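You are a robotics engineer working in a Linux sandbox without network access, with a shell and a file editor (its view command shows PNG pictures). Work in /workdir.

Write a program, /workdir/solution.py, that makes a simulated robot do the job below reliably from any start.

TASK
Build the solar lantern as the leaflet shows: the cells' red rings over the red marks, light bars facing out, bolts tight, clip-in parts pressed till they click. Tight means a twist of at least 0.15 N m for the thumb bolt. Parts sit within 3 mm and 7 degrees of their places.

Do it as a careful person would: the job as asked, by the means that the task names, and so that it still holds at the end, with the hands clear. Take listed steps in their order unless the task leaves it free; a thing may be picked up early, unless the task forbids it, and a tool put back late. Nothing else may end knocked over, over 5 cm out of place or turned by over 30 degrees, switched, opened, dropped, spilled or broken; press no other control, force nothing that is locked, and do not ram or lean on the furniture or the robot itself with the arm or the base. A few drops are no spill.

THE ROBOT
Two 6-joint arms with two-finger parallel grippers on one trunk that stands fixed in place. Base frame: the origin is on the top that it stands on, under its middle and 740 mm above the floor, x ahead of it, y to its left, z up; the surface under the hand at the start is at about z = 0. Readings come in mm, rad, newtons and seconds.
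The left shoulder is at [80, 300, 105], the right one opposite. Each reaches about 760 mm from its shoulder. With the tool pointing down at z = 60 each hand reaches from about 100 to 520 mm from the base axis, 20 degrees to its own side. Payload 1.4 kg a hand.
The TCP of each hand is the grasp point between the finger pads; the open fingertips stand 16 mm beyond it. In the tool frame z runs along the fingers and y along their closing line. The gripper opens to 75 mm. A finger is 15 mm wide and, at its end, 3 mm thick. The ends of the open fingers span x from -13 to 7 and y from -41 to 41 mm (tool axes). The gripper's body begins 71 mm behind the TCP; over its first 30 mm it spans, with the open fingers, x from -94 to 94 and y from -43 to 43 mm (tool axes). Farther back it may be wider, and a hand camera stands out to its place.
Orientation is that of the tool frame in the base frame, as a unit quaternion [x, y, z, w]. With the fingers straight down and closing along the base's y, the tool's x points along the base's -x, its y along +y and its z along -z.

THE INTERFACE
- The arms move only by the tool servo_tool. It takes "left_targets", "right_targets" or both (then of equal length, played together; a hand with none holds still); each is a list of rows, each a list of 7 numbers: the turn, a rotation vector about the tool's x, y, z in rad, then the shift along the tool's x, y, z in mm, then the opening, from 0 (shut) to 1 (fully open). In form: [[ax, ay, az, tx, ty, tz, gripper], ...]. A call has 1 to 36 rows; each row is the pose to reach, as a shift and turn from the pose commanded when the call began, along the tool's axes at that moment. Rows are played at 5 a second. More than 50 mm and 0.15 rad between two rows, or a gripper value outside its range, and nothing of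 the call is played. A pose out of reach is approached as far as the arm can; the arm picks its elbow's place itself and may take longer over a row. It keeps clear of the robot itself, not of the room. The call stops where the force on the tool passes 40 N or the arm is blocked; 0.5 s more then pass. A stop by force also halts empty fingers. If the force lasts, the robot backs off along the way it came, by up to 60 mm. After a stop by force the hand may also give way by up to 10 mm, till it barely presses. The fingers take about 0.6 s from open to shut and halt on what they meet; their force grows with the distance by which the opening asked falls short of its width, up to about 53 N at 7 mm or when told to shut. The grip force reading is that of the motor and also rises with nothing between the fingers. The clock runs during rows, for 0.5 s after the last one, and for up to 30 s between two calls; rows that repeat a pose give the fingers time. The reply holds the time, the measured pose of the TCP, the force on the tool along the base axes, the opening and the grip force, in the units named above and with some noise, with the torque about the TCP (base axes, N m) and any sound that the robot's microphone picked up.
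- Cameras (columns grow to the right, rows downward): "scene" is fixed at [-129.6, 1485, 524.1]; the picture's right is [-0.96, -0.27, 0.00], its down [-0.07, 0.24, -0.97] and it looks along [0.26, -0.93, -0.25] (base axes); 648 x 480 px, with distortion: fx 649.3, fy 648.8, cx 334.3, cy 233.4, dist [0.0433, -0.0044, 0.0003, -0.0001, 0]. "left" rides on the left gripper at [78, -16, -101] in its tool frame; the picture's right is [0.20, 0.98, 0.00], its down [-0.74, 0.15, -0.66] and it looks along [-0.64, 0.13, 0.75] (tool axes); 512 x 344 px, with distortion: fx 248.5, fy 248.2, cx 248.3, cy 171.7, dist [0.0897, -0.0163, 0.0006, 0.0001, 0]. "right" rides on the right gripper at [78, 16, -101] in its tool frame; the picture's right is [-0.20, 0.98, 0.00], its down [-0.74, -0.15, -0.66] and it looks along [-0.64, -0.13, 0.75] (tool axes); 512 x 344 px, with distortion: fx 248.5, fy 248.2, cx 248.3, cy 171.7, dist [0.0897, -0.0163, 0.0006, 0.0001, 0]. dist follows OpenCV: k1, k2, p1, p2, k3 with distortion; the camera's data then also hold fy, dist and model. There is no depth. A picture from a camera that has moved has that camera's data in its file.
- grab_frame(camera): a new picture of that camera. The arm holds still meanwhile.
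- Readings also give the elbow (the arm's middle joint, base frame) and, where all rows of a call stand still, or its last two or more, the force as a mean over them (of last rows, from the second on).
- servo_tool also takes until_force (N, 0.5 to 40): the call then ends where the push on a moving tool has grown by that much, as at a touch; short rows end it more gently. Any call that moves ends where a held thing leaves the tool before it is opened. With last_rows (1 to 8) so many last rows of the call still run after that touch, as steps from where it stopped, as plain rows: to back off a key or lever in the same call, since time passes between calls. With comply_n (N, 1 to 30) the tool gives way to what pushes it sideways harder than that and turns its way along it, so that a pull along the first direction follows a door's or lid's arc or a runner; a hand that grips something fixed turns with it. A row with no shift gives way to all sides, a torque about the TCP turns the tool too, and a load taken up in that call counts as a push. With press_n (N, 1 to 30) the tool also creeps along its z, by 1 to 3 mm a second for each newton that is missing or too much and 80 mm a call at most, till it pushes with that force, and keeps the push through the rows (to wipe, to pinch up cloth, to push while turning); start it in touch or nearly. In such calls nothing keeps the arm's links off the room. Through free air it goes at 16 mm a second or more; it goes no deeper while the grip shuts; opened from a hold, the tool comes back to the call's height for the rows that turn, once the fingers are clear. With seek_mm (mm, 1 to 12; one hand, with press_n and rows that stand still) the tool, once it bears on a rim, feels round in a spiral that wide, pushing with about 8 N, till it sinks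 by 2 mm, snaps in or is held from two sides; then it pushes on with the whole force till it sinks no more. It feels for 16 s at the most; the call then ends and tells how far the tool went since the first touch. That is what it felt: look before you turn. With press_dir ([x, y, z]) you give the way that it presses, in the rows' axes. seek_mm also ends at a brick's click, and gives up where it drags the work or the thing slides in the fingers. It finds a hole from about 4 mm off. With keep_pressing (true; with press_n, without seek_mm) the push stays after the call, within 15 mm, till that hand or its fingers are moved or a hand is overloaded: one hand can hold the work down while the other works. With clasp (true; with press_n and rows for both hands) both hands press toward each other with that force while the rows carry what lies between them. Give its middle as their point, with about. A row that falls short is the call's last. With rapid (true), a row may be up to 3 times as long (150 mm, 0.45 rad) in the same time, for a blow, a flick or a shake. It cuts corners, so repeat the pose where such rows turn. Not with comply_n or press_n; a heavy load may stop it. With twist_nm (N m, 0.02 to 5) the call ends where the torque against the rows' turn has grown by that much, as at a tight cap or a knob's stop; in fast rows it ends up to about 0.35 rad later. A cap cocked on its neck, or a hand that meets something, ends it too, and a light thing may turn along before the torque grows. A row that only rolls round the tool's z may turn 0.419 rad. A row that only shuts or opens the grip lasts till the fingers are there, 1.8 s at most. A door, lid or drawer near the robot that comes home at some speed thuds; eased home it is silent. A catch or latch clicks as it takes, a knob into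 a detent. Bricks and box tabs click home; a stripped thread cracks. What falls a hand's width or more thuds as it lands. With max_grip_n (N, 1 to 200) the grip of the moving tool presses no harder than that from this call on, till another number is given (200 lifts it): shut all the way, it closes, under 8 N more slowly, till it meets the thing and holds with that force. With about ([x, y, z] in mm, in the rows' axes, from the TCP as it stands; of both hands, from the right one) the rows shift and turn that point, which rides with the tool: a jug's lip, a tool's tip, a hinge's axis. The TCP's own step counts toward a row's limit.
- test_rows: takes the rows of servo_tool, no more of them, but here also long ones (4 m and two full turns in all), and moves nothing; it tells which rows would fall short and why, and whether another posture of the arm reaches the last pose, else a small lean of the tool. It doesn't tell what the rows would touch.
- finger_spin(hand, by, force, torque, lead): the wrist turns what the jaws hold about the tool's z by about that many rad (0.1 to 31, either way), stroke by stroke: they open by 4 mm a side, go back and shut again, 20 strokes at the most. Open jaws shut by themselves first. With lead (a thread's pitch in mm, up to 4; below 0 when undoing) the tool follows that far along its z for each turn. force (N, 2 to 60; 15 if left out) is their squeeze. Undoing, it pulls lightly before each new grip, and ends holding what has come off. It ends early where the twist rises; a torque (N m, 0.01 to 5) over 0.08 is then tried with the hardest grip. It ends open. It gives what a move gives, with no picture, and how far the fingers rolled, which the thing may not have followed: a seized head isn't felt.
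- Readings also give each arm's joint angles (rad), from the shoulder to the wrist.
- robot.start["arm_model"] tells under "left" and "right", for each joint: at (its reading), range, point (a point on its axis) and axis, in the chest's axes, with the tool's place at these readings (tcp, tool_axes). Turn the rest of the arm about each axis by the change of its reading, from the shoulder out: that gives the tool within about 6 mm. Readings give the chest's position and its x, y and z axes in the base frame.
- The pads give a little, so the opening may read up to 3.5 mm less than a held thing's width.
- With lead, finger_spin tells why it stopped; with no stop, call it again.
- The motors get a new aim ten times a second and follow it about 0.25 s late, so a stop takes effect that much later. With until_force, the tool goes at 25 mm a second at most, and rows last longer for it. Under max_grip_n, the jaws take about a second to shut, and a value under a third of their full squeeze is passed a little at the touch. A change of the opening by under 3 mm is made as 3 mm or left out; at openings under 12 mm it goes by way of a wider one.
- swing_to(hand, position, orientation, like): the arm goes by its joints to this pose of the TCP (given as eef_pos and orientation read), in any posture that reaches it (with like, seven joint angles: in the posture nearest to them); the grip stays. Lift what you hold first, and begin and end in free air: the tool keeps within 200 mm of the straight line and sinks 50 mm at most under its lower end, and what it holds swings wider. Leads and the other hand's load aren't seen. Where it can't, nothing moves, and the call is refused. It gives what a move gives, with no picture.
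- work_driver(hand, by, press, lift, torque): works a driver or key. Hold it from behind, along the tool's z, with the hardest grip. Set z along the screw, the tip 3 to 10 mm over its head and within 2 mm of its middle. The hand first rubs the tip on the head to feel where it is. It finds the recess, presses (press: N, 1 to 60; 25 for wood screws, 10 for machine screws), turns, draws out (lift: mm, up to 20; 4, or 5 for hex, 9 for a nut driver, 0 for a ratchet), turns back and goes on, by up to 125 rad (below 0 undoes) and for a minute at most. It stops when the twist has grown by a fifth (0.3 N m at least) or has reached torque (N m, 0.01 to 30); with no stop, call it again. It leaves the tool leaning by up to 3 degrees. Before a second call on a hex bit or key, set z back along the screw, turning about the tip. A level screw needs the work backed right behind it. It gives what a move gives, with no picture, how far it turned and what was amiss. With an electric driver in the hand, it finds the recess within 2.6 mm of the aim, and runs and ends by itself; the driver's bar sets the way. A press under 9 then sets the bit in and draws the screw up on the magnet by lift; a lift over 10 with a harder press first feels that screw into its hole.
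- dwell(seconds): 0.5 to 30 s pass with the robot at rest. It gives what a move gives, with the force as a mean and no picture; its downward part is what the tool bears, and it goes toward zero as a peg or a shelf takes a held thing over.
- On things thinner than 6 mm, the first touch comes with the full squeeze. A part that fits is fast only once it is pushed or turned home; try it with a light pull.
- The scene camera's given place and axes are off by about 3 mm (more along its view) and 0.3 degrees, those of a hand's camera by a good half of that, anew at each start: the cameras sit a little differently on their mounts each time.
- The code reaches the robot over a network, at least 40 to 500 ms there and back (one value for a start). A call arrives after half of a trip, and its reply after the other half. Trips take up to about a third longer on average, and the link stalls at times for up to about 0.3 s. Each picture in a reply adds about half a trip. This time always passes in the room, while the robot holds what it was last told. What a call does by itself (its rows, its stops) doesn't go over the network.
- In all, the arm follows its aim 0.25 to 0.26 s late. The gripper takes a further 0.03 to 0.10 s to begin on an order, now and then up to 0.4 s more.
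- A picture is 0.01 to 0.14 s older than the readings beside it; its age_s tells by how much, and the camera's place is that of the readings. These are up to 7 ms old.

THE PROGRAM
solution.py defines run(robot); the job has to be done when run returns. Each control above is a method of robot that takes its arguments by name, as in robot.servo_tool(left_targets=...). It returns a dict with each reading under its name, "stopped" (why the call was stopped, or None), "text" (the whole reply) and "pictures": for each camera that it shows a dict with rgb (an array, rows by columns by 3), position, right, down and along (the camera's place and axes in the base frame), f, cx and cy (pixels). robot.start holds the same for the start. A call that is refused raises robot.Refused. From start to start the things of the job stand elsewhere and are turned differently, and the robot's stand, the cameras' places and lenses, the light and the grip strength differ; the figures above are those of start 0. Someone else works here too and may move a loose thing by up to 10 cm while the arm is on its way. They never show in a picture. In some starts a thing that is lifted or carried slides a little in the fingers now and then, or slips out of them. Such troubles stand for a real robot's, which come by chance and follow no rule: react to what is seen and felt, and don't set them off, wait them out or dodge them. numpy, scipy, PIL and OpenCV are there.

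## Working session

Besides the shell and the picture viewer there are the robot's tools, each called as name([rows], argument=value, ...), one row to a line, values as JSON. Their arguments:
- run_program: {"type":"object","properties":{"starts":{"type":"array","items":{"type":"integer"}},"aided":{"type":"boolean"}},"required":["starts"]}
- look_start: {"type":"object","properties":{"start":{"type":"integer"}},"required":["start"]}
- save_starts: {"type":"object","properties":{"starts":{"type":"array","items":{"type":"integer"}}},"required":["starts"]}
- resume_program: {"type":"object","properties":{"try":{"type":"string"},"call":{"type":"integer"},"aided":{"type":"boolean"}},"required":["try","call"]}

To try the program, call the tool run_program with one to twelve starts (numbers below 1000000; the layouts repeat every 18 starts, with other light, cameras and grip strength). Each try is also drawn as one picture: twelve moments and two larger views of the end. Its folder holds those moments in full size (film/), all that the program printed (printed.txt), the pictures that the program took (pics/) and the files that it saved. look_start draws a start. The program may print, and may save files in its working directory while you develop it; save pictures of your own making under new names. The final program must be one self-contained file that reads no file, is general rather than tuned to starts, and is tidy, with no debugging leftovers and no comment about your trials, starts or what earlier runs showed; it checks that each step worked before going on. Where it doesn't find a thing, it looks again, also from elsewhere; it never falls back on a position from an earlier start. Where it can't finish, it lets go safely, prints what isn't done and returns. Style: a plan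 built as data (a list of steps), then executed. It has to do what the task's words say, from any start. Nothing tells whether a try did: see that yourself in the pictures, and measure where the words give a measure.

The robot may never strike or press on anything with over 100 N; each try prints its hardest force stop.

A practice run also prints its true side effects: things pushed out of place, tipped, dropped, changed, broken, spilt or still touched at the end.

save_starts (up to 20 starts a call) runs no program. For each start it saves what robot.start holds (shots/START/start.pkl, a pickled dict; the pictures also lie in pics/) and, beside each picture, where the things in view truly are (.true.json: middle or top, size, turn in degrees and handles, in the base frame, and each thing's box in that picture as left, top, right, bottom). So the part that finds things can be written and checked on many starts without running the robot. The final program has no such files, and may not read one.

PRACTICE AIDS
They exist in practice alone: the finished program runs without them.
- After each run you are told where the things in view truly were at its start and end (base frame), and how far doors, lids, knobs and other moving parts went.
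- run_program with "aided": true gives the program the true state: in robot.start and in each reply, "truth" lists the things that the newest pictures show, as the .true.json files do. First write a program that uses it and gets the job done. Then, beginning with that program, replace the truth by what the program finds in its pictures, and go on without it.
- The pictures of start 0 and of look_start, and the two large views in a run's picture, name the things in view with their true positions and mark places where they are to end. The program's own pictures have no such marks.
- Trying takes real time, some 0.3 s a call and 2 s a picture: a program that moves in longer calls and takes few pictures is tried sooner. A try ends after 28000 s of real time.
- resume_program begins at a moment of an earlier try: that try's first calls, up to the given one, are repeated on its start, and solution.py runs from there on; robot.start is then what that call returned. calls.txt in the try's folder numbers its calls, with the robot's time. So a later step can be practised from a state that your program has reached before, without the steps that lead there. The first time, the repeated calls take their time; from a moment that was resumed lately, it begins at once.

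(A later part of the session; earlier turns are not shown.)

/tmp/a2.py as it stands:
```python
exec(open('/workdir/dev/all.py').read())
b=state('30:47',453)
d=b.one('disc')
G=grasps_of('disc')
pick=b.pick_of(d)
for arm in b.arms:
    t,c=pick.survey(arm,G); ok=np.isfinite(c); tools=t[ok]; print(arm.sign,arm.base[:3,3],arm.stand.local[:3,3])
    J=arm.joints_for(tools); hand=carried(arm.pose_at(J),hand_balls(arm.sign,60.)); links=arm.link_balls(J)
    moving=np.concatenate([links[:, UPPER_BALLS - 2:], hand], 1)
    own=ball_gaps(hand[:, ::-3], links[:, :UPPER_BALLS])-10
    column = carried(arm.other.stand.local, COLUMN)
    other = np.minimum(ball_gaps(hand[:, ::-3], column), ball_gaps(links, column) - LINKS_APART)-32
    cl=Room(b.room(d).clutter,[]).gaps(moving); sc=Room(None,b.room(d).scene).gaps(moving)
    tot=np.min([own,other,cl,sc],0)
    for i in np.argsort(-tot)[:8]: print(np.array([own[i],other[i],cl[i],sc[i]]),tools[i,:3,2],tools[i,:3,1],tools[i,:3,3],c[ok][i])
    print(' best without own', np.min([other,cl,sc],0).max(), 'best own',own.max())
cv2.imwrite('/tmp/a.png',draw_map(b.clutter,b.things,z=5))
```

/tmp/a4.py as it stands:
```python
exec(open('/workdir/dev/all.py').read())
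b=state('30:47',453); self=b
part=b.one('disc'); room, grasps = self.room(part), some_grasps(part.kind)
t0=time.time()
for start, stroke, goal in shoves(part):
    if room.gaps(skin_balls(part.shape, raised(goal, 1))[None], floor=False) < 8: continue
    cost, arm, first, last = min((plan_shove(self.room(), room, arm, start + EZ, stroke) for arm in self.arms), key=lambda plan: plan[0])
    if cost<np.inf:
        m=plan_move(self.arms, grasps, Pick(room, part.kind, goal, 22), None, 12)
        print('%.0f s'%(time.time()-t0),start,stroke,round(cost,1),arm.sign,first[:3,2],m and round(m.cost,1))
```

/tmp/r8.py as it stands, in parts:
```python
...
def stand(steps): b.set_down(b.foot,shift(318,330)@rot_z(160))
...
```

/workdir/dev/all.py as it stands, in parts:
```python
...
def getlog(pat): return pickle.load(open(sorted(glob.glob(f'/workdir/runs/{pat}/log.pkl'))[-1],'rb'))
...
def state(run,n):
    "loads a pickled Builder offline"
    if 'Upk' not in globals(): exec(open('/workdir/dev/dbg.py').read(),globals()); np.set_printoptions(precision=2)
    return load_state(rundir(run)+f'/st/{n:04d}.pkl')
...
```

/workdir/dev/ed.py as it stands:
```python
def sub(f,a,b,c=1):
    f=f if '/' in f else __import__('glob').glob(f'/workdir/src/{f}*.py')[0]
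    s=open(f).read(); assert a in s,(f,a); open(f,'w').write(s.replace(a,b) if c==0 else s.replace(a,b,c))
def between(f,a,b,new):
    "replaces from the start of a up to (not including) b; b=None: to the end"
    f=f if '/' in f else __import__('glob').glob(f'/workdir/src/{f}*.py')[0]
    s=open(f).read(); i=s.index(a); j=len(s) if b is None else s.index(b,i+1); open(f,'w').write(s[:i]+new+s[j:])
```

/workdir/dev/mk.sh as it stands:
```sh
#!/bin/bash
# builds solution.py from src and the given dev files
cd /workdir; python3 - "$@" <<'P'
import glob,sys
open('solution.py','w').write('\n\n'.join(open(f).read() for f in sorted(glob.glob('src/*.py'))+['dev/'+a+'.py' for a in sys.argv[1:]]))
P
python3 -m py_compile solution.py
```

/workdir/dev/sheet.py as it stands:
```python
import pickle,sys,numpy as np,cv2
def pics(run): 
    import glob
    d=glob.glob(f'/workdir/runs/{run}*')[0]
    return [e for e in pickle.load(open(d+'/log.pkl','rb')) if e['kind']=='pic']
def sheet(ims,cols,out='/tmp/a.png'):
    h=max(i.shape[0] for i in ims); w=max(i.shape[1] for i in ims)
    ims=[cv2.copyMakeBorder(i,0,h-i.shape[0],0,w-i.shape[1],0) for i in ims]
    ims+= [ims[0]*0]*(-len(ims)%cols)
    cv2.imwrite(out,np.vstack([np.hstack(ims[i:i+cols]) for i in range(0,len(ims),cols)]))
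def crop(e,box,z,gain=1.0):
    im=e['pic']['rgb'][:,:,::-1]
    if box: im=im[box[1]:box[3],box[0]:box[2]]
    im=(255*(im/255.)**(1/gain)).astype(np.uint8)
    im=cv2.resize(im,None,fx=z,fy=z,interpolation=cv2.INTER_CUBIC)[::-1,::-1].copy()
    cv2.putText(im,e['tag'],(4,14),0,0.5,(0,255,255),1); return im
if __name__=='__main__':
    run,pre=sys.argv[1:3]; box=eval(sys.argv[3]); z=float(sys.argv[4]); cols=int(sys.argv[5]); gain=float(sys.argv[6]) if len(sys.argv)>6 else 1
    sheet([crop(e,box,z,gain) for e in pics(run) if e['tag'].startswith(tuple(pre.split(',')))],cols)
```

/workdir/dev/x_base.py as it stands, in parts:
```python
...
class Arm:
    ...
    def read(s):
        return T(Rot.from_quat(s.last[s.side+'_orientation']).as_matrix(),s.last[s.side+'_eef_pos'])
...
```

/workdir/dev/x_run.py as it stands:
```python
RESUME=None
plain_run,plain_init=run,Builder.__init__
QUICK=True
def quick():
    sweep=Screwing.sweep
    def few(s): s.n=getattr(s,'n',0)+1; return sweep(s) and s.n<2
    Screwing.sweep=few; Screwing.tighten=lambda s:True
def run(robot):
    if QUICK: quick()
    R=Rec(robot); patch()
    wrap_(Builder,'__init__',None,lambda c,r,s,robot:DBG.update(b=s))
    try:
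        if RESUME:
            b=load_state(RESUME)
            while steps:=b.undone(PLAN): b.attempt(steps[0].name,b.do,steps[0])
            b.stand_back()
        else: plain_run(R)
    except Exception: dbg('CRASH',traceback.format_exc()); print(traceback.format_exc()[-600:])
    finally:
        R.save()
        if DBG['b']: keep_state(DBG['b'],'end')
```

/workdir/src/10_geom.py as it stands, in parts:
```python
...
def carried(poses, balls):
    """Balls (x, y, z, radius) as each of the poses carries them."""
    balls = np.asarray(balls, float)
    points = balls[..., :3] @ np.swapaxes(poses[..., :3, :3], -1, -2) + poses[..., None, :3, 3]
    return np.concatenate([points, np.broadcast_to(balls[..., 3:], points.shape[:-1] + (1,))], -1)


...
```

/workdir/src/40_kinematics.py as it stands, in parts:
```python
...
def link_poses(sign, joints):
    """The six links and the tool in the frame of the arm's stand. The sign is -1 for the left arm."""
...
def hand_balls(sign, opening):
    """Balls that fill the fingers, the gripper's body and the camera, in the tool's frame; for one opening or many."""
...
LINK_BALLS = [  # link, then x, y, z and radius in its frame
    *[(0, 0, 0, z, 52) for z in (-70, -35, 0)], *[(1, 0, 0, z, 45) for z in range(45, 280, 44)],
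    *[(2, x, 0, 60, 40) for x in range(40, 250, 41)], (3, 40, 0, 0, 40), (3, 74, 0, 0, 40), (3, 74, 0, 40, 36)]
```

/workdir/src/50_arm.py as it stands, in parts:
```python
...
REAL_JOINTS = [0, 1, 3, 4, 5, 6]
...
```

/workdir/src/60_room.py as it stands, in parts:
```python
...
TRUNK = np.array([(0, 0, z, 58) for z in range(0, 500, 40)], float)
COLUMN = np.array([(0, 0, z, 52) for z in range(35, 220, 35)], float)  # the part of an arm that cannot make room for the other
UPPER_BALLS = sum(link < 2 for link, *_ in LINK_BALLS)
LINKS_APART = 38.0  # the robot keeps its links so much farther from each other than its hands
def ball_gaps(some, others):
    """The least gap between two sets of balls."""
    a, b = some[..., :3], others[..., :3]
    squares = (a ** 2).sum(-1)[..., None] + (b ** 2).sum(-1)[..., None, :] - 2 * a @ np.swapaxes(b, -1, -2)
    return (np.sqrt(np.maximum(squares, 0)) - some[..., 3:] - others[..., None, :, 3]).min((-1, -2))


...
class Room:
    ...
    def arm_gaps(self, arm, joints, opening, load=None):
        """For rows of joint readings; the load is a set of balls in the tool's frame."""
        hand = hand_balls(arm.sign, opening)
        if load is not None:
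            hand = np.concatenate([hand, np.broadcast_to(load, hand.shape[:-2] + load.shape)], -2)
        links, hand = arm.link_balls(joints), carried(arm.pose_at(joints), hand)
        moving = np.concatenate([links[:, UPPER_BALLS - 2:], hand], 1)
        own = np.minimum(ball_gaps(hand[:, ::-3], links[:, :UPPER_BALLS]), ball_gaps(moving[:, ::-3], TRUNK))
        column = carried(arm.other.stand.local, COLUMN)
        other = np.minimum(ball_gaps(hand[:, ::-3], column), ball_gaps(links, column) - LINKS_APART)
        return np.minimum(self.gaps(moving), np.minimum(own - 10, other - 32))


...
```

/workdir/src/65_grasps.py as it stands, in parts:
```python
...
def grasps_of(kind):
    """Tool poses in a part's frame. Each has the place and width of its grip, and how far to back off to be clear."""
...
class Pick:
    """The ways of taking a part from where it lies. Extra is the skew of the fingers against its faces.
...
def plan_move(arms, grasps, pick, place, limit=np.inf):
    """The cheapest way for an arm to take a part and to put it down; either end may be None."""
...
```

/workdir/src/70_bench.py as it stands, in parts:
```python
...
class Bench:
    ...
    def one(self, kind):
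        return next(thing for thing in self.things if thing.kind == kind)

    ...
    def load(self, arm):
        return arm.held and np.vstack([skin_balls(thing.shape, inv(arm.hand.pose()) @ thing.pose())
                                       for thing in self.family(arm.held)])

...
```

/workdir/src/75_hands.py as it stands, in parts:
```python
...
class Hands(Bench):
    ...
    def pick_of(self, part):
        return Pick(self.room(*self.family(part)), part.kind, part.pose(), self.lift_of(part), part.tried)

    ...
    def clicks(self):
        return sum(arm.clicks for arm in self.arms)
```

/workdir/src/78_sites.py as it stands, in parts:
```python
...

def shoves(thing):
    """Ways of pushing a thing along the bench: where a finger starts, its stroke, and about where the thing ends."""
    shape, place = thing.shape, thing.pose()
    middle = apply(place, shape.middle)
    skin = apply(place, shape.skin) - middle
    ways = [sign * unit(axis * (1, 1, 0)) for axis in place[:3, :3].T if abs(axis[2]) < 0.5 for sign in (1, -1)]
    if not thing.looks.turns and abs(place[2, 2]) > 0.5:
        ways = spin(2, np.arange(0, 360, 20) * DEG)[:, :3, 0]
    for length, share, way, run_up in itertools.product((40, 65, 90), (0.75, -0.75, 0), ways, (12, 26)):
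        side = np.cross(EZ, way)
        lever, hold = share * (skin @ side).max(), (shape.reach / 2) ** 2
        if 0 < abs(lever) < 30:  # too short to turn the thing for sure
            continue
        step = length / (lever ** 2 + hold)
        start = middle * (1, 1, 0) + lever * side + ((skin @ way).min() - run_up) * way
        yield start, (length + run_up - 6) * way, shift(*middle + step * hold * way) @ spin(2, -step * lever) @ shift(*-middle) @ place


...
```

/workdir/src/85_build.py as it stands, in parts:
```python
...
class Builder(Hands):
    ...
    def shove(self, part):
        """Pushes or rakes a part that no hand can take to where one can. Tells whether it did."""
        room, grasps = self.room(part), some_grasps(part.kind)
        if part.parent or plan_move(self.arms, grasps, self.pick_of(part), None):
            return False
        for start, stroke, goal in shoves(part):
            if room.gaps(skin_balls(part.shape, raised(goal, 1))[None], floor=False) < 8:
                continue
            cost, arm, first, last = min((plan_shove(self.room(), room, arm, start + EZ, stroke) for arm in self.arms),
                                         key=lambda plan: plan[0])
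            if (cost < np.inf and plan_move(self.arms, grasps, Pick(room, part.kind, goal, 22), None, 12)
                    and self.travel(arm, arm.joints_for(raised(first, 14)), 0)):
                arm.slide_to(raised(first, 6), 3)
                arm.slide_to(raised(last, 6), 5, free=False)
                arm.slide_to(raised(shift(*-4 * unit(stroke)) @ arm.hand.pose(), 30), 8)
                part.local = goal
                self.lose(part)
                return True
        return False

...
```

```bash
cd /workdir && cat > /tmp/e1.py <<'E'
exec(open('dev/ed.py').read())
sub('40',"*[(0, 0, 0, z, 52) for z in (-70, -35, 0)],","(0, 0, 0, -45, 34), (0, 19, 0, -4, 40),")
sub('60',"UPPER_BALLS = sum(","FOOTING = np.array([(0, y, 20, 32) for y in range(-90, 91, 20)], float)\nUPPER_BALLS = sum(")
sub('60',"""        own = np.minimum(ball_gaps(hand[:, ::-3], links[:, :UPPER_BALLS]), ball_gaps(moving[:, ::-3], TRUNK))
""","""        fixed = np.vstack([TRUNK, carried(arm.stand.local, FOOTING)])
        own = np.minimum(ball_gaps(hand[:, ::-3], links[:, :UPPER_BALLS]), ball_gaps(moving[:, ::-3], fixed))
""")
E
python3 /tmp/e1.py; cat > /tmp/a3.py <<'E'
exec(open('/workdir/dev/all.py').read())
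out=pickle.load(open('/workdir/runs/033_start0/own.pkl','rb'))
J=np.array([o[0] for o in out]); bad=np.array(['meet' in o[1] for o in out])
L=link_poses(1,J); hand=carried(L[-1],hand_balls(1,75.))
links=np.concatenate([carried(L[l],[b]) for l,*b in LINK_BALLS[:UPPER_BALLS]],-2)
g=np.minimum(ball_gaps(hand[:,::-3],links),ball_gaps(hand[:,::-3],FOOTING))-10
print((bad&(g>0.8)).sum(),np.sort(g[bad])[-10:],(~bad&(g>0.8)).sum(),(~bad).sum())
b=state('30:47',453); d=b.one('disc')
m=plan_move(b.arms,grasps_of('disc'),b.pick_of(d),None); print(m and (m.cost,m.pick.tool,m.pick.opening))
E
python3 /tmp/a3.py
```

```text
8 [0.04 0.61 1.66 1.89 2.28 2.31 2.6  2.74 4.47 7.11] 457 670
None
```

```bash
cd /workdir && sed -i 's/own=ball_gaps(hand\[:, ::-3\], links\[:, :UPPER_BALLS\])-10/own=np.minimum(ball_gaps(hand[:, ::-3], links[:, :UPPER_BALLS]),ball_gaps(hand,carried(arm.stand.local,FOOTING)))-10/' /tmp/a2.py; python3 /tmp/a2.py | tail -10; python3 /tmp/a4.py
```

```text
1 [  60. -300.    0.] [  58.49 -301.76   -1.49]
[ -8.29 443.37  -2.29  -2.29] [-0.2   0.64 -0.74] [ 0.95  0.3  -0.  ] [ 127.36 -319.91   24.16] 0.41904403487430514
[ -8.6  442.21   4.31   9.05] [-0.15  0.48 -0.87] [ 0.95  0.3  -0.  ] [ 126.6  -317.49   26.01] 0.4090238654150076
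[ -8.79 443.37  -3.4   -3.4 ] [-0.2   0.64 -0.74] [ 0.95  0.3  -0.  ] [ 127.06 -318.96   23.05] 0.4239933907448957
[ -8.89 442.32   4.08   7.75] [-0.15  0.48 -0.87] [ 0.95  0.3  -0.  ] [ 126.37 -316.78   24.71] 0.42348281531089027
[ -9.08 443.37   5.98   8.65] [-0.18  0.56 -0.81] [ 0.95  0.3  -0.  ] [ 126.99 -318.75   25.15] 0.3964036993349016
[ -9.33 442.47   3.78   6.02] [-0.15  0.48 -0.87] [ 0.95  0.3  -0.  ] [ 126.07 -315.83   22.98] 0.4452093228885574
[ -9.46 443.37  -4.89  -4.89] [-0.2   0.64 -0.74] [ 0.95  0.3  -0.  ] [ 126.66 -317.68   21.56] 0.43105107233821516
[ -9.48 443.37   5.35   7.44] [-0.18  0.56 -0.81] [ 0.95  0.3  -0.  ] [ 126.73 -317.91   23.94] 0.40437077712288505
 best without own 10.870510864078092 best own -5.375915137619472
5 s [ 118.03 -346.15    0.  ] [ 7.99 45.3   0.  ] 3.8 1 [-0.43  0.07 -0.9 ] None
6 s [ 115.6  -359.93    0.  ] [10.42 59.09  0.  ] 3.7 1 [-0.43  0.05 -0.9 ] None
7 s [ 130.67 -346.24    0.  ] [-7.99 45.3   0.  ] 4.0 1 [-0.35  0.2  -0.91] None
8 s [ 133.1  -360.03    0.  ] [-10.42  59.09   0.  ] 3.0 1 [-0.07  0.53 -0.85] None
9 s [ 130.68 -274.4     0.  ] [ -7.99 -45.3    0.  ] 3.0 1 [-0.39 -0.01 -0.92] None
10 s [ 133.11 -260.62    0.  ] [-10.42 -59.09   0.  ] 3.0 1 [-0.53  0.06 -0.85] None
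11 s [ 118.01 -274.45    0.  ] [  7.99 -45.3    0.  ] 3.9 1 [-0.41 -0.31 -0.86] None
12 s [ 115.58 -260.66    0.  ] [ 10.42 -59.09   0.  ] 3.0 1 [-0.53  0.06 -0.85] None
21 s [ 118.03 -346.15    0.  ] [12.33 69.92  0.  ] 3.7 1 [-0.43  0.07 -0.9 ] 3.6
21 s [ 115.6  -359.93    0.  ] [14.76 83.71  0.  ] 3.7 1 [-0.43  0.05 -0.9 ] 3.6
22 s [ 130.67 -346.24    0.  ] [-12.33  69.92   0.  ] 4.0 1 [-0.35  0.2  -0.91] None
23 s [ 133.1  -360.03    0.  ] [-14.76  83.71   0.  ] 3.1 1 [-0.07  0.53 -0.85] None
24 s [ 130.68 -274.4     0.  ] [-12.33 -69.92   0.  ] 3.0 1 [-0.39 -0.01 -0.92] None
25 s [ 133.11 -260.62    0.  ] [-14.76 -83.71   0.  ] 3.2 1 [-0.53  0.06 -0.85] None
26 s [ 118.01 -274.45    0.  ] [ 12.33 -69.92   0.  ] 3.9 1 [-0.41 -0.31 -0.86] 5.6
27 s [ 115.58 -260.66    0.  ] [ 14.76 -83.71   0.  ] 3.1 1 [-0.53  0.06 -0.85] 5.6
34 s [ 118.03 -346.15    0.  ] [16.67 94.54  0.  ] 3.9 1 [-0.35  0.2  -0.91] 3.4
35 s [ 115.6  -359.93    0.  ] [ 19.1  108.33   0.  ] 3.6 1 [-0.43  0.05 -0.9 ] 3.4
36 s [ 130.67 -346.24    0.  ] [-16.67  94.54   0.  ] 4.0 1 [-0.35  0.2  -0.91] 3.8
37 s [ 133.1  -360.03    0.  ] [-19.1  108.33   0.  ] 3.1 1 [-0.07  0.53 -0.85] 3.8
37 s [ 118.01 -274.45    0.  ] [ 16.67 -94.54   0.  ] 3.9 1 [-0.41 -0.31 -0.86] 3.4
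38 s [ 115.58 -260.66    0.  ] [  19.1  -108.33    0.  ] 3.6 1 [-0.53  0.06 -0.85] 3.4
```

```bash
cd /workdir && cat > /tmp/a5.py <<'E'
exec(open('/workdir/dev/all.py').read())
log=getlog('032_start47')
for n,k,r in log:
    if n=='servo_tool' and 'meet the robot' in r.get('text',''):
        J=np.array(r['right_joint angles'])[REAL_JOINTS][None]; L=link_poses(1,J)
        links=np.concatenate([carried(L[l],[b]) for l,*b in LINK_BALLS[:UPPER_BALLS]],-2)
        s=''
        for o in (0.,75.):
            hand=carried(L[-1],hand_balls(1,o)); s+=f' | {o}: '+str(np.array([ball_gaps(hand,links[:,[i]])[0] for i in range(4)]+[ball_gaps(hand,FOOTING)[0]])-10)
        print(r['right_gripper_width'],r['right_eef_pos'],s)
E
python3 /tmp/a5.py
```

```text
Traceback (most recent call last):
  File "/tmp/a5.py", line 3, in <module>
    for n,k,r in log:
        ^^^^^
ValueError: too many values to unpack (expected 3)
```

```bash
cd /workdir && sed -i 's/for n,k,r in log:/for n,k,r,*_ in log:/' /tmp/a5.py && python3 /tmp/a5.py; sed -n 1,60p dev/dbg.py
```

```text
import pickle,os,io,time,zlib,traceback
np.set_printoptions(precision=1,suppress=True,linewidth=200)
DBG={'n':0,'robot':None,'t0':time.time(),'seen':[],'b':None,'mute':0,'truth':{}}
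def fmt(x):
    if isinstance(x,np.ndarray): return str(x).replace('  ',' ').replace('[ ','[')
    if isinstance(x,(float,np.floating)): return f'{x:.2f}'
    if isinstance(x,(list,tuple)) and not hasattr(x,'_fields'): return '['+' '.join(map(fmt,x))+']'
    if isinstance(x,Move):
        f=lambda o:f'lean {np.degrees(np.arccos(min(1,-o.tool[2,2]))):.0f} x{o.extra:.0f} o{o.opening:.0f} c{o.cost:.1f}' if o else '-'
        return f'{x.arm.side} c{x.cost:.1f} w{x.width:.0f} | {f(x.pick)} | {f(x.place)}'
    if isinstance(x,Thing): return x.kind
    if isinstance(x,Arm): return x.side
    return str(x)
def twd(m): t=twist_of(m); return np.r_[t[:3],t[3:]/DEG]
def now(): return DBG['robot'].count+DBG['n'] if DBG['robot'] else 0
def dbg(tag,*a):
    flush()
    with open('dbg.txt','a') as f: print(now(),tag,*map(fmt,a),file=f)
def flush():
    seen,DBG['seen']=DBG['seen'],[]; b=DBG['b']
    for view in dict.fromkeys(s[0] for s in seen):
        own=[s for s in seen if s[0] is view]; things=[s[1] for s in own]; os.makedirs('ov',exist_ok=True)
        pickle.dump(dict(arm=view.arm.side,cam=own[-1][4],width=view.width,hand=own[-1][5],other=view.other_hand_state,pic=view.call,
            things=[(t.kind,p,t in things,None) for t,p in own[-1][6]],doubts=[(s[1].kind,s[7],s[8]) for s in own],
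            lens=(view.picture.focal,view.picture.centre,view.picture.dist),last=own[-1][9]),open(f'ov/{view.call:04d}_{view.arm.side[0]}_{now()-view.call}.pkl','wb'))
        with open('dbg.txt','a') as f: print(view.call,'see',view.arm.side[0],'; '.join(f"{s[1].kind} {fmt(s[2])}"+(f" {fmt(s[3])}" if s[3] is not None and (norm(s[3][:3])>0.9 or norm(s[3][3:])>1.5) else '') for s in own),file=f)
class Rec:
    "logs every call"
    def __init__(s,robot): s.r=robot; s.start=robot.start; s.Refused=robot.Refused; s.log=[]; s.count=0; DBG['robot']=s; s.note(robot.start)
    def note(s,r):
        if r.get('truth'): DBG['truth']=r['truth']
    def __getattr__(s,name):
        if name.startswith('__'): raise AttributeError(name)
        f=getattr(s.r,name)
        def g(**kw):
            flush(); s.count+=1
            try: r=f(**kw)
            except s.Refused as e: s.log.append((now(),name,kw,{'refused':str(e)})); dbg('REFUSED',name,e); raise
            s.log.append((now(),name,kw,{k:v for k,v in r.items() if k!='pictures'})); s.note(r)
            x=[l for l in r['text'].split('\n') if l and not l.startswith(('time','left_','right_','chest','stops so far')) and 'joints allow' not in l]
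            if x and name!='grab_frame': dbg('#',' | '.join(x)[:300])
            return r
        return g
    def save(s): flush(); pickle.dump(s.log,open('log.pkl','wb'))
class Pk(pickle.Pickler):
    def persistent_id(s,o):
        if isinstance(o,Rec): return ('robot',0)
        if isinstance(o,type) and globals().get(o.__name__) is o and o.__module__==Rec.__module__: return ('g',o.__name__)
        if isinstance(o,Shape):
            for k,v in SHAPES.items():
                if v is o: return ('shape',k)
        if isinstance(o,Looks):
            for k,v in LOOKS.items():
                if v is o: return ('looks',k)
        if isinstance(o,np.ndarray) and o.shape==GRID_SIZE: return ('none',0)
class Upk(pickle.Unpickler):
    def persistent_load(s,p): return DBG['robot'] if p[0]=='robot' else globals()[p[1]] if p[0]=='g' else SHAPES[p[1]] if p[0]=='shape' else LOOKS[p[1]] if p[0]=='looks' else None
def keep_state(b,tag):
    os.makedirs('st',exist_ok=True); f=io.BytesIO(); Pk(f).dump(b); open(f'st/{now():04d}.pkl','wb').write(zlib.compress(f.getvalue(),1))
    dbg('STATE',tag,f"t={time.time()-DBG['t0']:.0f} cpu={time.process_time():.0f} mb={__import__('resource').getrusage(0).ru_maxrss//1024}")
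```

```bash
cd /workdir && sed -i 's/for n,k,r,\*_ in log:/for _,n,k,r in log:/' /tmp/a5.py && python3 /tmp/a5.py
```

```text
0.0 [119.2, -359.6, 19.8]  | 0.0: [32.81 -0.6  13.48 46.22  3.97] | 75.0: [ -0.05 -20.36   5.24  43.55 -20.42]
0.0 [119.7, -357.3, 19.8]  | 0.0: [32.69 -1.23 12.74 45.45  4.16] | 75.0: [ -0.84 -21.37   4.41  42.74 -19.66]
0.0 [121.0, -355.0, 24.5]  | 0.0: [34.3  -0.33 11.67 42.37  4.68] | 75.0: [ -1.67 -21.87   1.19  39.16 -18.46]
0.0 [122.4, -351.4, 23.9]  | 0.0: [32.51 -2.4  10.4  41.53  5.9 ] | 75.0: [ -3.41 -23.69   0.32  38.87 -18.95]
0.0 [121.3, -353.2, 27.4]  | 0.0: [33.22 -0.42 10.04 40.66  6.11] | 75.0: [ -2.87 -23.06  -0.99  36.6  -17.59]
0.0 [121.6, -350.8, 26.4]  | 0.0: [31.77 -1.92  9.27 40.31  6.  ] | 75.0: [ -4.32 -24.31  -1.41  36.65 -18.58]
0.0 [121.5, -356.3, 19.1]  | 0.0: [32.31 -1.79 12.95 45.7   5.67] | 75.0: [ -0.44 -21.45   4.7   43.42 -18.57]
0.0 [121.9, -352.9, 21.9]  | 0.0: [34.22 -0.5  12.02 43.53  4.16] | 75.0: [ -1.75 -21.67   2.42  40.81 -18.68]
0.0 [121.7, -350.9, 21.9]  | 0.0: [32.89 -1.87 11.05 42.78  4.27] | 75.0: [ -3.05 -22.96   1.62  40.33 -19.34]
```

```bash
cd /workdir && cat > /tmp/e1.py <<'E'
exec(open('dev/ed.py').read())
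sub('78',"def shoves(thing):","def shoves(thing, dice):")
sub('78',"(0.75, -0.75, 0), ways, (12, 26))","(0.75, -0.75, 0), dice.permutation(ways), (12, 26))")
sub('85',"in shoves(part):","in shoves(part, self.eyes.dice):")
sub('85',"if (cost < np.inf and plan_move(self.arms, grasps, Pick(room, part.kind, goal, 22), None, 12)","if (cost < 8 and plan_move(self.arms, grasps, Pick(room, part.kind, goal, 22), None, 12)")
E
python3 /tmp/e1.py; sed -i "s#^RESUME=.*#RESUME='/workdir/runs/030_start47/st/0447.pkl'#" dev/x_run.py && sed -i 's/while steps:=b.undone(PLAN): b.attempt/while (steps:=b.undone(PLAN)) and steps[0].name!=UNTIL: b.attempt/' dev/x_run.py && sed -i '1a UNTIL="pillar 1"' dev/x_run.py && dev/mk.sh dbg x_run && sed -i "s#^RESUME=.*#RESUME=None#" dev/x_run.py
```

```text
(no output)
```

resume_program(try="030_start47", call=447, aided=true)

```text
start 47: the program ran to its end; ended at 1014 s after 48 calls; force stops 0; side effects: none; picture: runs/034_start47/film.png
truly, at the start (base frame, mm): lantern foot middle [290.0, 21.0, 10.0], turned 1.0 degrees; lantern deck middle [422.0, 198.0, 20.0], turned -90.0 degrees; lamp core middle [415.0, 85.0, 19.0], turned -52.0 degrees; light bar middle [337.0, -159.0, 29.0], turned -90.0 degrees; light bar middle [336.0, -201.0, 29.0], turned -90.0 degrees; light bar middle [336.0, -243.0, 29.0], turned -90.0 degrees; light bar middle [336.0, -285.0, 29.0], turned -90.0 degrees; lantern globe middle [106.0, -71.0, 37.0], turned 133.0 degrees; mirror disc middle [186.0, -317.0, 9.0], turned -113.0 degrees; lantern pillar middle [447.0, -80.0, 54.0], turned -84.0 degrees; lantern pillar middle [452.0, -128.0, 54.0], turned -84.0 degrees; lantern roof middle [507.0, 214.0, 8.0], turned -92.0 degrees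; lantern cell middle [247.0, 281.0, 16.0], turned -87.0 degrees; lantern cell middle [283.0, 283.0, 16.0], turned 93.0 degrees; dimmer knob middle [382.0, -55.0, 8.0], turned -15.0 degrees; thumb bolt middle [458.0, -178.0, 74.0], turned -84.0 degrees
truly, at the end (base frame, mm): lantern foot middle [305.0, 15.0, 10.0], turned 159.0 degrees; lantern deck middle [305.0, 15.0, 35.0], turned 159.0 degrees; lamp core middle [305.0, 14.0, 59.0], turned -112.0 degrees; light bar middle [310.0, 24.0, 70.0], turned 159.0 degrees; light bar middle [296.0, 18.0, 70.0], turned -112.0 degrees; light bar middle [301.0, 4.0, 70.0], turned -21.0 degrees; light bar middle [315.0, 10.0, 70.0], turned 68.0 degrees; lantern globe middle [306.0, 15.0, 72.0], turned -57.0 degrees; mirror disc middle [306.0, 15.0, 109.0], turned -99.0 degrees; lantern pillar middle [447.0, -80.0, 54.0], turned -84.0 degrees; lantern pillar middle [452.0, -128.0, 54.0], turned -84.0 degrees; lantern roof middle [507.0, 214.0, 8.0], turned -92.0 degrees; dimmer knob middle [270.0, 28.0, 44.0], turned 91.0 degrees; port stopper middle [340.0, 1.0, 37.0], turned 159.0 degrees; thumb bolt middle [458.0, -178.0, 74.0], turned -84.0 degrees; thumb bolt middle [463.0, -230.0, 74.0], turned -84.0 degrees
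```

```bash
cd /workdir && cut -c1-200 runs/034_start47/dbg.txt | grep -v "RELAY\|relay\|giving" | head -50
```

```text
447 STATE before mirror disc t=0 cpu=1 mb=100
447 LOCATE disc [177.4 -314.3  8.5] true [134.0, -311.0, 9.0] yaw -94.0 tilt 0 (belief [177.4 -314.3  8.5] -3) on foot [42.8 365.6  9. ]
449 find disc True true [134.0, -311.0, 9.0] yaw -94.0 tilt 0 (belief [123.5 -309.5  8.5] -0) on foot [42.8 365.6  9. ] [-0. 0. 1.]
451 find disc True true [134.0, -311.0, 9.0] yaw -94.0 tilt 0 (belief [124.6 -310.4  8.5] 6) on foot [42.8 365.6  9. ] [-0. -0. 1.]
454 # right hand out of reach, approached as far as the arm can: row 3 (row 3: the arm would meet the robot's body; short by 4.0 mm and 0.052 rad)
456 shove disc True
456 LOCATE disc [135.9 -246.4  8.5] true [134.0, -311.0, 9.0] yaw -94.0 tilt 0 (belief [135.9 -246.4  8.5] 6) on foot [42.8 365.6  9. ]
458 find disc True true [134.0, -311.0, 9.0] yaw -94.0 tilt 0 (belief [124.9 -309.2  8.5] 1) on foot [42.8 365.6  9. ] [-0. -0. 1.]
460 find disc True true [134.0, -311.0, 9.0] yaw -94.0 tilt 0 (belief [125.7 -309.1  8.5] -7) on foot [42.8 365.6  9. ] [-0. 0. 1.]
465 shove disc True
465 LOCATE disc [145.7 -274.5  8.5] true [148.0, -280.0, 9.0] yaw -82.0 tilt 0 (belief [145.7 -274.5  8.5] -7) on foot [40.9 331.7  9. ]
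467 find disc True true [148.0, -280.0, 9.0] yaw -82.0 tilt 0 (belief [137.2 -279.3  8.5] -1) on foot [40.9 331.7  9. ] [-0. -0. 1.]
469 find disc True true [148.0, -280.0, 9.0] yaw -82.0 tilt 0 (belief [138. -279.4  8.5] -4) on foot [40.9 331.7  9. ] [-0. -0. 1.]
469 take disc right c8.1 w49 | lean 36 x0 o67 c1.8 | lean 36 x3 o61 c2.6 true [148.0, -280.0, 9.0] yaw -82.0 tilt 0 (belief [138. -279.4  8.5] -4) on foot [40.9 331.7  9. ]
471 see r disc 0.86 [1.2 -0.4 -1.3 -0.1 -0.1 -0. ]
477 see r disc 0.97
477 held w 47.5 true [150.0, -281.0, 30.0] yaw -82.0 tilt 0 (belief [140. -279.7  29.9] -4) on foot [38.6 331.9 30. ]
482 see r deck 0.52; disc 0.97
481 see l foot 0.67 [0.9 1.7 0.  0.1 -0. -0.2]; deck 0.76; globe 0.73; disc 0.54 [-0.9 -0.6 0.1 4.3 0.9 0.2]
485 see r deck 0.58; disc 0.96
484 see l foot 0.59; deck 0.75; globe 0.71; disc 0.53
485 insert doubt 0.57
488 peck [0. 0.] -> [1.4 0.4 2.4 0.3 -0.3 -0.2] lowest 5.17
488 release [1.4 0.4 2.4 0.3 -0.3 -0.2]
492 see r deck 0.56 [-1.5 0.4 0.1 -0.  0.1 -0.1]; disc 0.96 [0.4 0.7 -2.5 -0.9 0.3 0. ]
493 see l foot 0.62 [0.8 -0.7 0. -0.  0.  0.3]; deck 0.76; globe 0.81; disc 0.68 [0.3 0.1 2.5 -0.8 -1.9 0.2]
493 misfit [1.06 0.58]  true [306.0, 15.0, 109.0] yaw -99.0 tilt 0 (belief [289.6 21.2 108.6] -20) on foot [-0.9 -0.4 109. ]
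495 STATE end t=326 cpu=281 mb=288
```

```bash
cd /workdir && python3 - <<'E'
import pickle
log=pickle.load(open('runs/030_start42/log.pkl','rb'))
for _,n,k,r in log[::-1]:
    if r.get('truth'): print(r['truth'][:3]); break
E
grep -h "heard" runs/030_*/dbg.txt | sed 's/^[0-9]* //' | cut -c1-90 | sort | uniq -c | sort -rn | head; ls runs/030_start42; grep -n "stopper" runs/030_start42/dbg.txt | tail -8 | cut -c1-200
```

```text
[{'name': 'lantern foot', 'centre': [291.0, -69.0, 10.0], 'size': [140.0, 56.0, 20.0], 'yaw': -39.0, 'tilt': 0, 'foot_top_z': [0.0, 20.0]}, {'name': 'dimmer board', 'centre': [320.0, -93.0, 29.0], 'size': [22.0, 40.0, 34.0], 'yaw': -39.0, 'tilt': 0, 'foot_top_z': [12.0, 46.0]}, {'name': 'lantern deck', 'centre': [291.0, -69.0, 35.0], 'size': [140.0, 56.0, 39.0], 'yaw': -40.0, 'tilt': 0, 'foot_top_z': [15.0, 54.0]}]
     41 # heard: snap
      3 # heard: snap | stopped in row 8 (left hand): the arm was blocked; the commanded pose is n
      1 # heard: snap | stopped in row 8 (right hand): the arm was blocked; the commanded pose is 
      1 # heard: snap | stopped in row 14 (left hand): the arm was blocked; the commanded pose is 
      1 # heard: pop
calls.txt
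dbg.txt
film
film.png
log.pkl
ov
pics
printed.txt
solution.py
st
111:214 take stopper left c5.2 w20 | lean 0 x0 o38 c0.6 | lean 0 x0 o32 c1.2 no truth
112:217 see l stopper 0.82
113:225 see l stopper 0.84
115:229 see l foot 0.41; deck 0.79 [-1.5 -1.3 -0.4 -0.  0. -0.2]; stopper 0.79
117:232 see l foot 0.78 [0.6 0.7 -0.1 0.  0. -0.1]; deck 0.79; stopper 0.81
119:235 see l foot 0.73; deck 0.77; stopper 0.83
120:234 see r foot 0.81; deck 0.76; stopper 0.67 [-0.9 0.1 1.3 -0.1 -0.2 0.1]
121:238 see l foot 0.65 [0.6 1.7 -0. -0.  0. -0.1]; deck 0.76; stopper 0.82
```

```bash
cd /workdir && cat > dev/check.py <<'E'
"audit of aided runs: clicks per step, last true pose of each built part against its seat"
import sys,glob,pickle,re,numpy as np
SEAT={'lantern cell':[(-15.6,-11,14.7),(-15.6,11,14.7)],'dimmer board':[(38,0,29)],'lantern deck':[(0,0,35)],'port stopper':[(-38,0,37)],'dimmer knob':[(38,0,44)],'lamp core':[(0,0,59)],
 'lantern globe':[(0,0,72)],'mirror disc':[(0,0,109)],'lantern pillar':[(60,0,79),(-60,0,79)],'lantern roof':[(0,0,125.5)],'thumb bolt':[(60,0,77),(-60,0,77)],'wide solar panel':[(0,0,133)],'lantern handle':[(0,0,150)]}
for d in sorted(sum((glob.glob(f'/workdir/runs/{r}_*') for r in sys.argv[1].split(',')),[])):
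    L=open(d+'/dbg.txt').read().split('\n'); step=None; clicks={}; odd=[]
    for l in L:
        if m:=re.search('STATE before (.*) t=',l): step=m[1]
        if 'heard' in l:
            for w in re.search('heard: ([^|]*)',l)[1].split(','):
                if w.strip()=='snap': clicks[step]=clicks.get(step,0)+1
                else: odd.append(f'{l.split()[0]}:{step}:{w.strip()}')
    miss=[s for s in ('first cell','second cell','port stopper','dimmer knob','solar panel','handle') if s not in clicks]
    print(d[-11:],'NO CLICK '+str(miss) if miss else 'clicks ok',{k:v for k,v in clicks.items() if v>1 or k not in('first cell','second cell','port stopper','dimmer knob','solar panel','handle')},odd)
E
python3 dev/check.py 028,029,030
```

```text
028_start18 clicks ok {} []
028_start19 clicks ok {'port stopper': 2} ['294:port stopper:pop']
028_start20 NO CLICK ['first cell', 'second cell', 'port stopper', 'dimmer knob', 'solar panel', 'handle'] {} []Traceback (most recent call last):
  File "/workdir/dev/check.py", line 6, in <module>
    L=open(d+'/dbg.txt').read().split('\n'); step=None; clicks={}; odd=[]
      ~~~~^^^^^^^^^^^^^^
FileNotFoundError: [Errno 2] No such file or directory: '/workdir/runs/028_start23/dbg.txt'
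```

```bash
cd /workdir && python3 dev/check.py 029,030; grep -n -B12 -A12 "heard: pop" runs/030_*/dbg.txt | cut -c1-190 | sed 's/^runs.030_//' 
```

```text
029_start20 clicks ok {} []
029_start23 clicks ok {} []
029_start26 clicks ok {} []
029_start27 clicks ok {} []
029_start28 clicks ok {} []
029_start30 clicks ok {} []
029_start33 clicks ok {} []
029_start34 clicks ok {} []
030_start36 clicks ok {} []
030_start37 clicks ok {} []
030_start39 clicks ok {} []
030_start40 clicks ok {} []
030_start42 clicks ok {} ['246:port stopper:pop']
030_start47 NO CLICK ['solar panel', 'handle'] {} []
030_start50 clicks ok {} []
030_start53 clicks ok {} []
start42/dbg.txt-117-232 see l foot 0.78 [0.6 0.7 -0.1 0.  0. -0.1]; deck 0.79; stopper 0.81
start42/dbg.txt-118-231 see r foot 0.83; deck 0.76
start42/dbg.txt-119-235 see l foot 0.73; deck 0.77; stopper 0.83
start42/dbg.txt-120-234 see r foot 0.81; deck 0.76; stopper 0.67 [-0.9 0.1 1.3 -0.1 -0.2 0.1]
start42/dbg.txt-121-238 see l foot 0.65 [0.6 1.7 -0. -0.  0. -0.1]; deck 0.76; stopper 0.82
start42/dbg.txt-122-237 see r foot 0.77 [0.1 -1. -0.  0. -0. -0.4]; deck 0.75
start42/dbg.txt-123-238 insert doubt 0.60
start42/dbg.txt-124-240 peck [2.9 3.4] -> [-0.6 3.6 6.6 -0. -0. -0.1] lowest -0.20
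start42/dbg.txt-125-240 felt [0.3 0.1 -0.5 0.1 -0.  0. ]
start42/dbg.txt-126-244 peck [0. 0.] -> [0.8 -0.7 1.9 -0. -0. -0. ] lowest 4.05
start42/dbg.txt-127-244 release [0.8 -0.7 1.9 -0. -0. -0. ]
start42/dbg.txt-128-245 # heard: snap
start42/dbg.txt:129:246 # heard: pop
start42/dbg.txt-130-246 push 22 [0.6 0.2 -1.3]
start42/dbg.txt-131-249 clicked
start42/dbg.txt-132-249 STATE before dimmer knob t=755 cpu=177 mb=386
start42/dbg.txt-133-249 take knob right c4.6 w15 | lean 6 x0 o33 c1.0 | lean 6 x0 o27 c0.9 true [316.0, -206.0, 8.0] yaw 25.0 tilt 0 (belief [314.1 -211.2  7.5] -7) on foot [108. -8
start42/dbg.txt-134-252 see r knob 0.75 [1.6 0.3 -0.1 -0.  0.1 8. ]
start42/dbg.txt-135-258 see r knob 0.82
start42/dbg.txt-136-258 held w 14.7 true [316.0, -208.0, 28.0] yaw 26.0 tilt 1 (belief [315.5 -213.  27.4] 1) on foot [109.3 -89.8 28. ]
start42/dbg.txt-137-262 see r deck 0.86; knob 0.63
start42/dbg.txt-138-261 see l foot 0.74 [-0.9 -1.1 -0.2 -0.  0.1 -0.1]; deck 0.80
start42/dbg.txt-139-265 see r deck 0.88; knob 0.69
start42/dbg.txt-140-264 see l foot 0.45 [2.  4.5 -0.4 0.2 -0.1 0.1]; deck 0.70 [-2.2 -1.8 1.8 -0.2 0.2 -0.3]; knob 0.33
start42/dbg.txt-141-268 see r deck 0.86; knob 0.75
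```

```bash
cd /workdir && python3 - <<'E'
import pickle,numpy as np
for run,a,b in (('030_start42',243,249),('028_start19',291,299)):
  log=pickle.load(open(f'runs/{run}/log.pkl','rb'))
  for c,n,k,r in log:
    if a<=c<=b:
        side='left' if 'left_targets' in k else 'right'
        t=k.get(side+'_targets')
        print(c,n,side,t and np.round(t[-1],3).tolist(),r.get(side+'_eef_pos'),r.get(side+'_contact_force'),r.get(side+'_torque'),r.get(side+'_gripper_width'),[l for l in r['text'].split('\n') if 'heard' in l or 'stopped' in l])
E
grep -h "heard" runs/0[12]*/dbg.txt | sed 's/^[0-9]* //' | cut -d'|' -f1 | sort | uniq -c | sort -rn | head -12; grep -n "heard.*pop" runs/0[12]*/dbg.txt | cut -c1-150
```

```text
243 servo_tool left [-0.001, 0.003, -0.005, 0.335, 0.148, 1.151, 0.0] [262.8, -46.0, 61.4] [0.9, -0.2, 1.5] [0.01, 0.02, -0.03] 19.0 []
244 servo_tool left [0.001, -0.004, 0.014, -0.983, 0.482, 8.001, 0.0] [262.9, -47.0, 55.9] [1.6, -1.3, 3.4] [0.02, -0.01, 0.04] 19.0 []
245 servo_tool left [-0.043, 0.032, -0.0, -8.578, 4.964, 57.492, 0.0] [264.3, -46.6, 52.2] [0.2, -1.5, 24.5] [0.06, -0.2, 0.02] 19.0 ['heard: snap']
246 servo_tool left [0.03, -0.041, -0.009, 6.042, -0.054, -53.636, 0.0] [263.4, -46.7, 54.6] [-3.3, 6.2, 1.3] [-0.02, 0.0, 0.0] 19.0 ['heard: pop']
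247 servo_tool left [0.005, -0.005, -0.001, 1.331, -0.498, -8.266, 0.0] [263.5, -46.7, 56.5] [-1.1, 2.2, -0.8] [0.01, 0.0, 0.0] 19.0 []
248 servo_tool left [0.0, 0.0, 0.0, 0.0, 0.0, 0.0, 0.427] [263.9, -47.4, 56.1] [-0.1, -0.1, -0.2] [0.04, 0.01, -0.05] 32.0 []
249 servo_tool left [-0.0, 0.002, 0.001, -1.444, 2.201, -21.119, 0.427] [265.7, -47.5, 75.2] [-3.5, 4.4, -2.0] [-0.01, 0.0, 0.02] 32.0 []
291 servo_tool right [0.165, 0.076, -0.022, 18.038, -23.371, 65.352, 0.0] [424.5, -27.2, 50.0] [0.2, 0.3, 20.5] [-0.13, -0.07, -0.04] 18.9 []
292 servo_tool right [-0.13, -0.057, 0.017, -9.939, 11.544, -54.688, 0.0] [425.2, -26.6, 52.0] [-3.0, -0.2, 3.8] [-0.03, -0.03, 0.02] 18.9 []
293 servo_tool right [0.21, 0.096, -0.031, 23.919, -30.794, 81.707, 0.0] [422.2, -28.4, 43.1] [0.7, 1.4, 29.0] [-0.13, -0.02, 0.04] 18.9 ['heard: snap']
294 servo_tool right [-0.184, -0.081, 0.026, -13.981, 11.933, -77.038, 0.0] [424.7, -26.0, 51.8] [1.5, 1.8, 9.0] [-0.12, 0.01, 0.01] 18.9 ['heard: pop']
295 servo_tool right [-0.04, -0.019, 0.006, -3.508, 4.377, -15.468, 0.0] [425.3, -26.4, 52.4] [-2.0, -0.6, 2.1] [-0.04, -0.01, -0.02] 18.9 []
296 servo_tool right [0.0, 0.0, 0.0, 0.0, 0.0, 0.0, 0.427] [426.6, -24.5, 52.7] [0.4, 0.4, 0.9] [-0.03, 0.04, -0.01] 31.7 ['heard: snap']
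297 servo_tool right [-0.02, -0.014, 0.008, -2.176, 4.154, -24.938, 0.427] [424.8, -23.6, 70.7] [-3.2, -2.3, -1.3] [0.08, 0.02, 0.02] 31.9 []
298 servo_tool right [-0.032, 0.21, -1.398, 50.41, -291.441, 19.898, 0.445] [277.6, -280.3, 45.2] [1.8, 1.3, 0.8] [-0.05, 0.02, -0.03] 31.9 []
299 grab_frame right None None None None None []
    263 # heard: snap
     13 # heard: snap 
      2 # heard: thud 
      2 # heard: pop
      1 # the left tool went since the first touch: [0.1, 0.2, -5.1] 
      1 # the left tool went since the first touch: [-0.1, 0.0, -4.9] 
runs/024_start17/dbg.txt:55:107 # heard: pop
runs/028_start19/dbg.txt:155:294 # heard: pop
```

```bash
cd /workdir && grep -n "clicks\|clicked" src/* dev/dbg.py | cut -c1-170; sed -n 45,62p runs/024_start17/dbg.txt | cut -c1-160; sed -n 74,140p dev/dbg.py
```

```text
src/50_arm.py:40:        self.clicks = self.chances = 0
src/50_arm.py:92:        self.clicks += bool(re.search('heard.*(snap|click)', reply['text']))
src/75_hands.py:201:    def clicks(self):
src/75_hands.py:202:        return sum(arm.clicks for arm in self.arms)
src/83_fitting.py:14:        self.clicks_before = builder.clicks()
src/83_fitting.py:31:    def clicked(self):
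src/83_fitting.py:32:        return self.step.clip > 0 and self.builder.clicks() > self.clicks_before
src/83_fitting.py:126:            elif caught <= max(lowest, 1.15 * step.drop) or self.clicked():
src/83_fitting.py:150:                if not self.clicked():
src/83_fitting.py:181:        """Presses the part till it clicks or sits. If two looks show it askew, it has to be taken up again."""
src/83_fitting.py:184:        while not self.clicked():
dev/dbg.py:111:    wrap_(Fitting,'release',lambda s:dbg('release',twd(inv(s.goal())@s.part.pose())),lambda c,r,s:s.clicked() and dbg('clicked'))
dev/dbg.py:112:    wrap_(Fitting,'misfit',None,lambda c,r,s:dbg('misfit',r,'click' if s.clicked() else '',true_of(s.part)))
93 insert doubt 0.42
95 peck [0. 0.] -> [-0.5 -0.4 5.5 -0.3 0.2 0.1] lowest 7.00
95 release [-0.5 -0.4 5.5 -0.3 0.2 0.1]
97 push 16 [-0.2 -0. -0.5]
98 # right hand out of reach, approached as far as the arm can: row 5 (row 5: the arm would meet the robot's body; short by 4.0 mm and 0.017 rad)
99 push 22 [-1.9 -1. -2.1]
103 see r foot 0.46 [-2.8 -2.2 -0.6 0.  0.  0.6]; cell 0.71 [-0.7 -0.4 4.9 -0.  0. -0.1]
104 see l foot 0.62 [-0.4 -1.  0. -0.1 0.  0.3]; cell 0.69
104 misfit [0.60 5.03]  true [190.0, -196.0, 19.0] yaw -10.0 tilt 9 (belief [186.2 -200.5  19.8] -12) on foot [-9.9 11.6 19. ]
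104 poke 16
107 # heard: pop
111 # heard: snap
113 push 16 [-0.3 -0.1 0.4]
114 STATE before dimmer board t=465 cpu=69
114 take board right c6.1 w13 | lean 6 x0 o31 c0.9 | lean 6 x0 o19 c1.8 true [265.0, 93.0, 37.0] yaw -90.0 tilt 0 (belief [271.3 88.1 37.4] -92) on foot [-267.6
119 see r tray 0.72; board 0.45 [-0.1 -0.8 0.4 4.8 -0.3 0.6]
123 SETBACK something is in the way to the board
123 STATE recover t=486 cpu=71
def true_of(thing):
    "truth beside belief, relative to the true foot"
    b=DBG['b']; T=DBG['truth']; key={'bolt':'thumb bolt'}.get(thing.kind,thing.kind)
    xs=[x for x in T if key in x['name'].split() or x['name'].endswith(key)]; xs=[x for x in xs if x['name'].endswith('rack')==thing.kind.endswith('rack')]
    if not xs: return 'no truth'
    x=min(xs,key=lambda x:norm(np.array(x['centre'])-thing.middle())); f=[x for x in T if x['name'].endswith('foot')]
    out=f"true {x['centre']} yaw {x['yaw']} tilt {x.get('tilt')} (belief {fmt(thing.middle())} {yaw_of(thing.pose()):.0f})"
    if f and thing is not b.foot: out+=f" on foot {fmt(apply(inv(shift(*f[0]['centre'][:2])@rot_z(f[0]['yaw'])),x['centre']))}"
    return out
def patch():
    def view_post(c,r,s,arm,data): s.call=now(); s.other_hand_state=arm.other.hand.pose(),arm.other.width
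    wrap_(View,'__init__',None,view_post)
    def ob_pre(s,view,thing,*a,**k): cam=view.camera(); return inv(cam)@thing.pose(),s.belief.doubt(thing,view.arm.camera)
    def ob_post(c,r,s,view,thing,*a,**k):
        if r is None or DBG['mute']: return
        cam=view.camera(); mid=shift(*thing.shape.middle)
        DBG['seen'].append((view,thing,r,twd(inv(c[0]@mid)@inv(cam)@thing.pose()@mid),cam,view.arm.hand.pose(),[(t,t.pose()) for t in s.things if t.known or t is thing],c[0],c[1],thing.pose()))
    wrap_(Eyes,'observe',ob_pre,ob_post)
    wrap_(Setback,'__init__',lambda s,*a:dbg('SETBACK',*a)); wrap_(Trouble,'__init__',lambda s,*a:dbg('TROUBLE',*a))
    wrap_(Bench,'find',None,lambda c,r,s,v,t,anyhow:(r or len(v)>5) and dbg('find',t,r,true_of(t) if r else '',t.pose()[2,:3] if r and anyhow else '') ,mute=True)
    wrap_(Bench,'locate',lambda s,t:dbg('LOCATE',t,t.last_seen,true_of(t)))
    wrap_(Bench,'read_details',None,lambda c,r,s,v,t:t.kind in('deck','cell','bar','foot') and (r or abs(t.lead)<0.1) and dbg('lead',t,t.lead,r,s.marks if t.kind=='foot' else ''))
    wrap_(Bench,'travel',None,lambda c,r,s,arm,*a,**k:r or dbg('NO TRAVEL',arm))
    wrap_(Bench,'view_of',None,lambda c,r,s,arm,*a,**k:r or dbg('no view',arm))
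    wrap_(Builder,'attempt',lambda s,name,*a:keep_state(s,'before '+name))
    wrap_(Builder,'relay',lambda s,p,st,direct:dbg('relay',p,direct),lambda c,r,*a,**k:r or dbg('NO RELAY'))
    wrap_(Hands,'hand_over',lambda s,g,t,place=None:dbg('hand over',g,len(t.cost),place is not None),lambda c,r,*a:r or dbg('NO HANDOVER'))
    wrap_(Builder,'shove',None,lambda c,r,s,p:(r or p.kind!='foot') and dbg('shove',p,r))
    wrap_(Builder,'plan_giving',None,lambda c,r,*a:dbg('giving',r))
    wrap_(Builder,'put_aside',lambda s,arm:dbg('put aside',arm,arm.held))
    wrap_(Builder,'lay_down',lambda s,m:dbg('lay down',m,m.place.tool[:3,3]))
    wrap_(Hands,'take',lambda s,p,m:dbg('take',p,m,true_of(p)),lambda c,r,s,p,m:dbg('held',f'w {m.arm.width:.1f}',true_of(p)))
    wrap_(Hands,'push',lambda arm,f,*a:arm.hand.pose(),lambda c,r,arm,f,*a:dbg('push',f,arm.hand.pose()[:3,3]-c[:3,3]))
    wrap_(Hands,'poke',lambda s,p,f:dbg('poke',f))
    wrap_(Fitting,'learn_height',lambda s,h:s.part.local,lambda c,r,s,h:dbg('felt',twd(inv(c)@s.part.local)))
    wrap_(Fitting,'insert',lambda s:dbg('insert','doubt',s.doubt()))
    wrap_(Fitting,'lower',None,lambda c,r,s,aside,low:dbg('peck',np.array(aside),'->',twd(inv(s.goal())@s.part.pose()),'lowest',float(low)))
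    wrap_(Fitting,'release',lambda s:dbg('release',twd(inv(s.goal())@s.part.pose())),lambda c,r,s:s.clicked() and dbg('clicked'))
    wrap_(Fitting,'misfit',None,lambda c,r,s:dbg('misfit',r,'click' if s.clicked() else '',true_of(s.part)))
    wrap_(Screwing,'__init__',None,lambda c,r,s,*a:dbg('screw',s.arm,len(s.tools),f'lean {np.degrees(np.arccos(-s.tools[0][2,2])):.0f}'))
    wrap_(Screwing,'sweep',None,lambda c,r,s:dbg('sweep',r,f'w {s.arm.width:.1f} head {s.head()[2,3]:.1f}',true_of(s.bolt).split('(')[0]))
    wrap_(Screwing,'tighten',None,lambda c,r,s:dbg('tighten',r))
```

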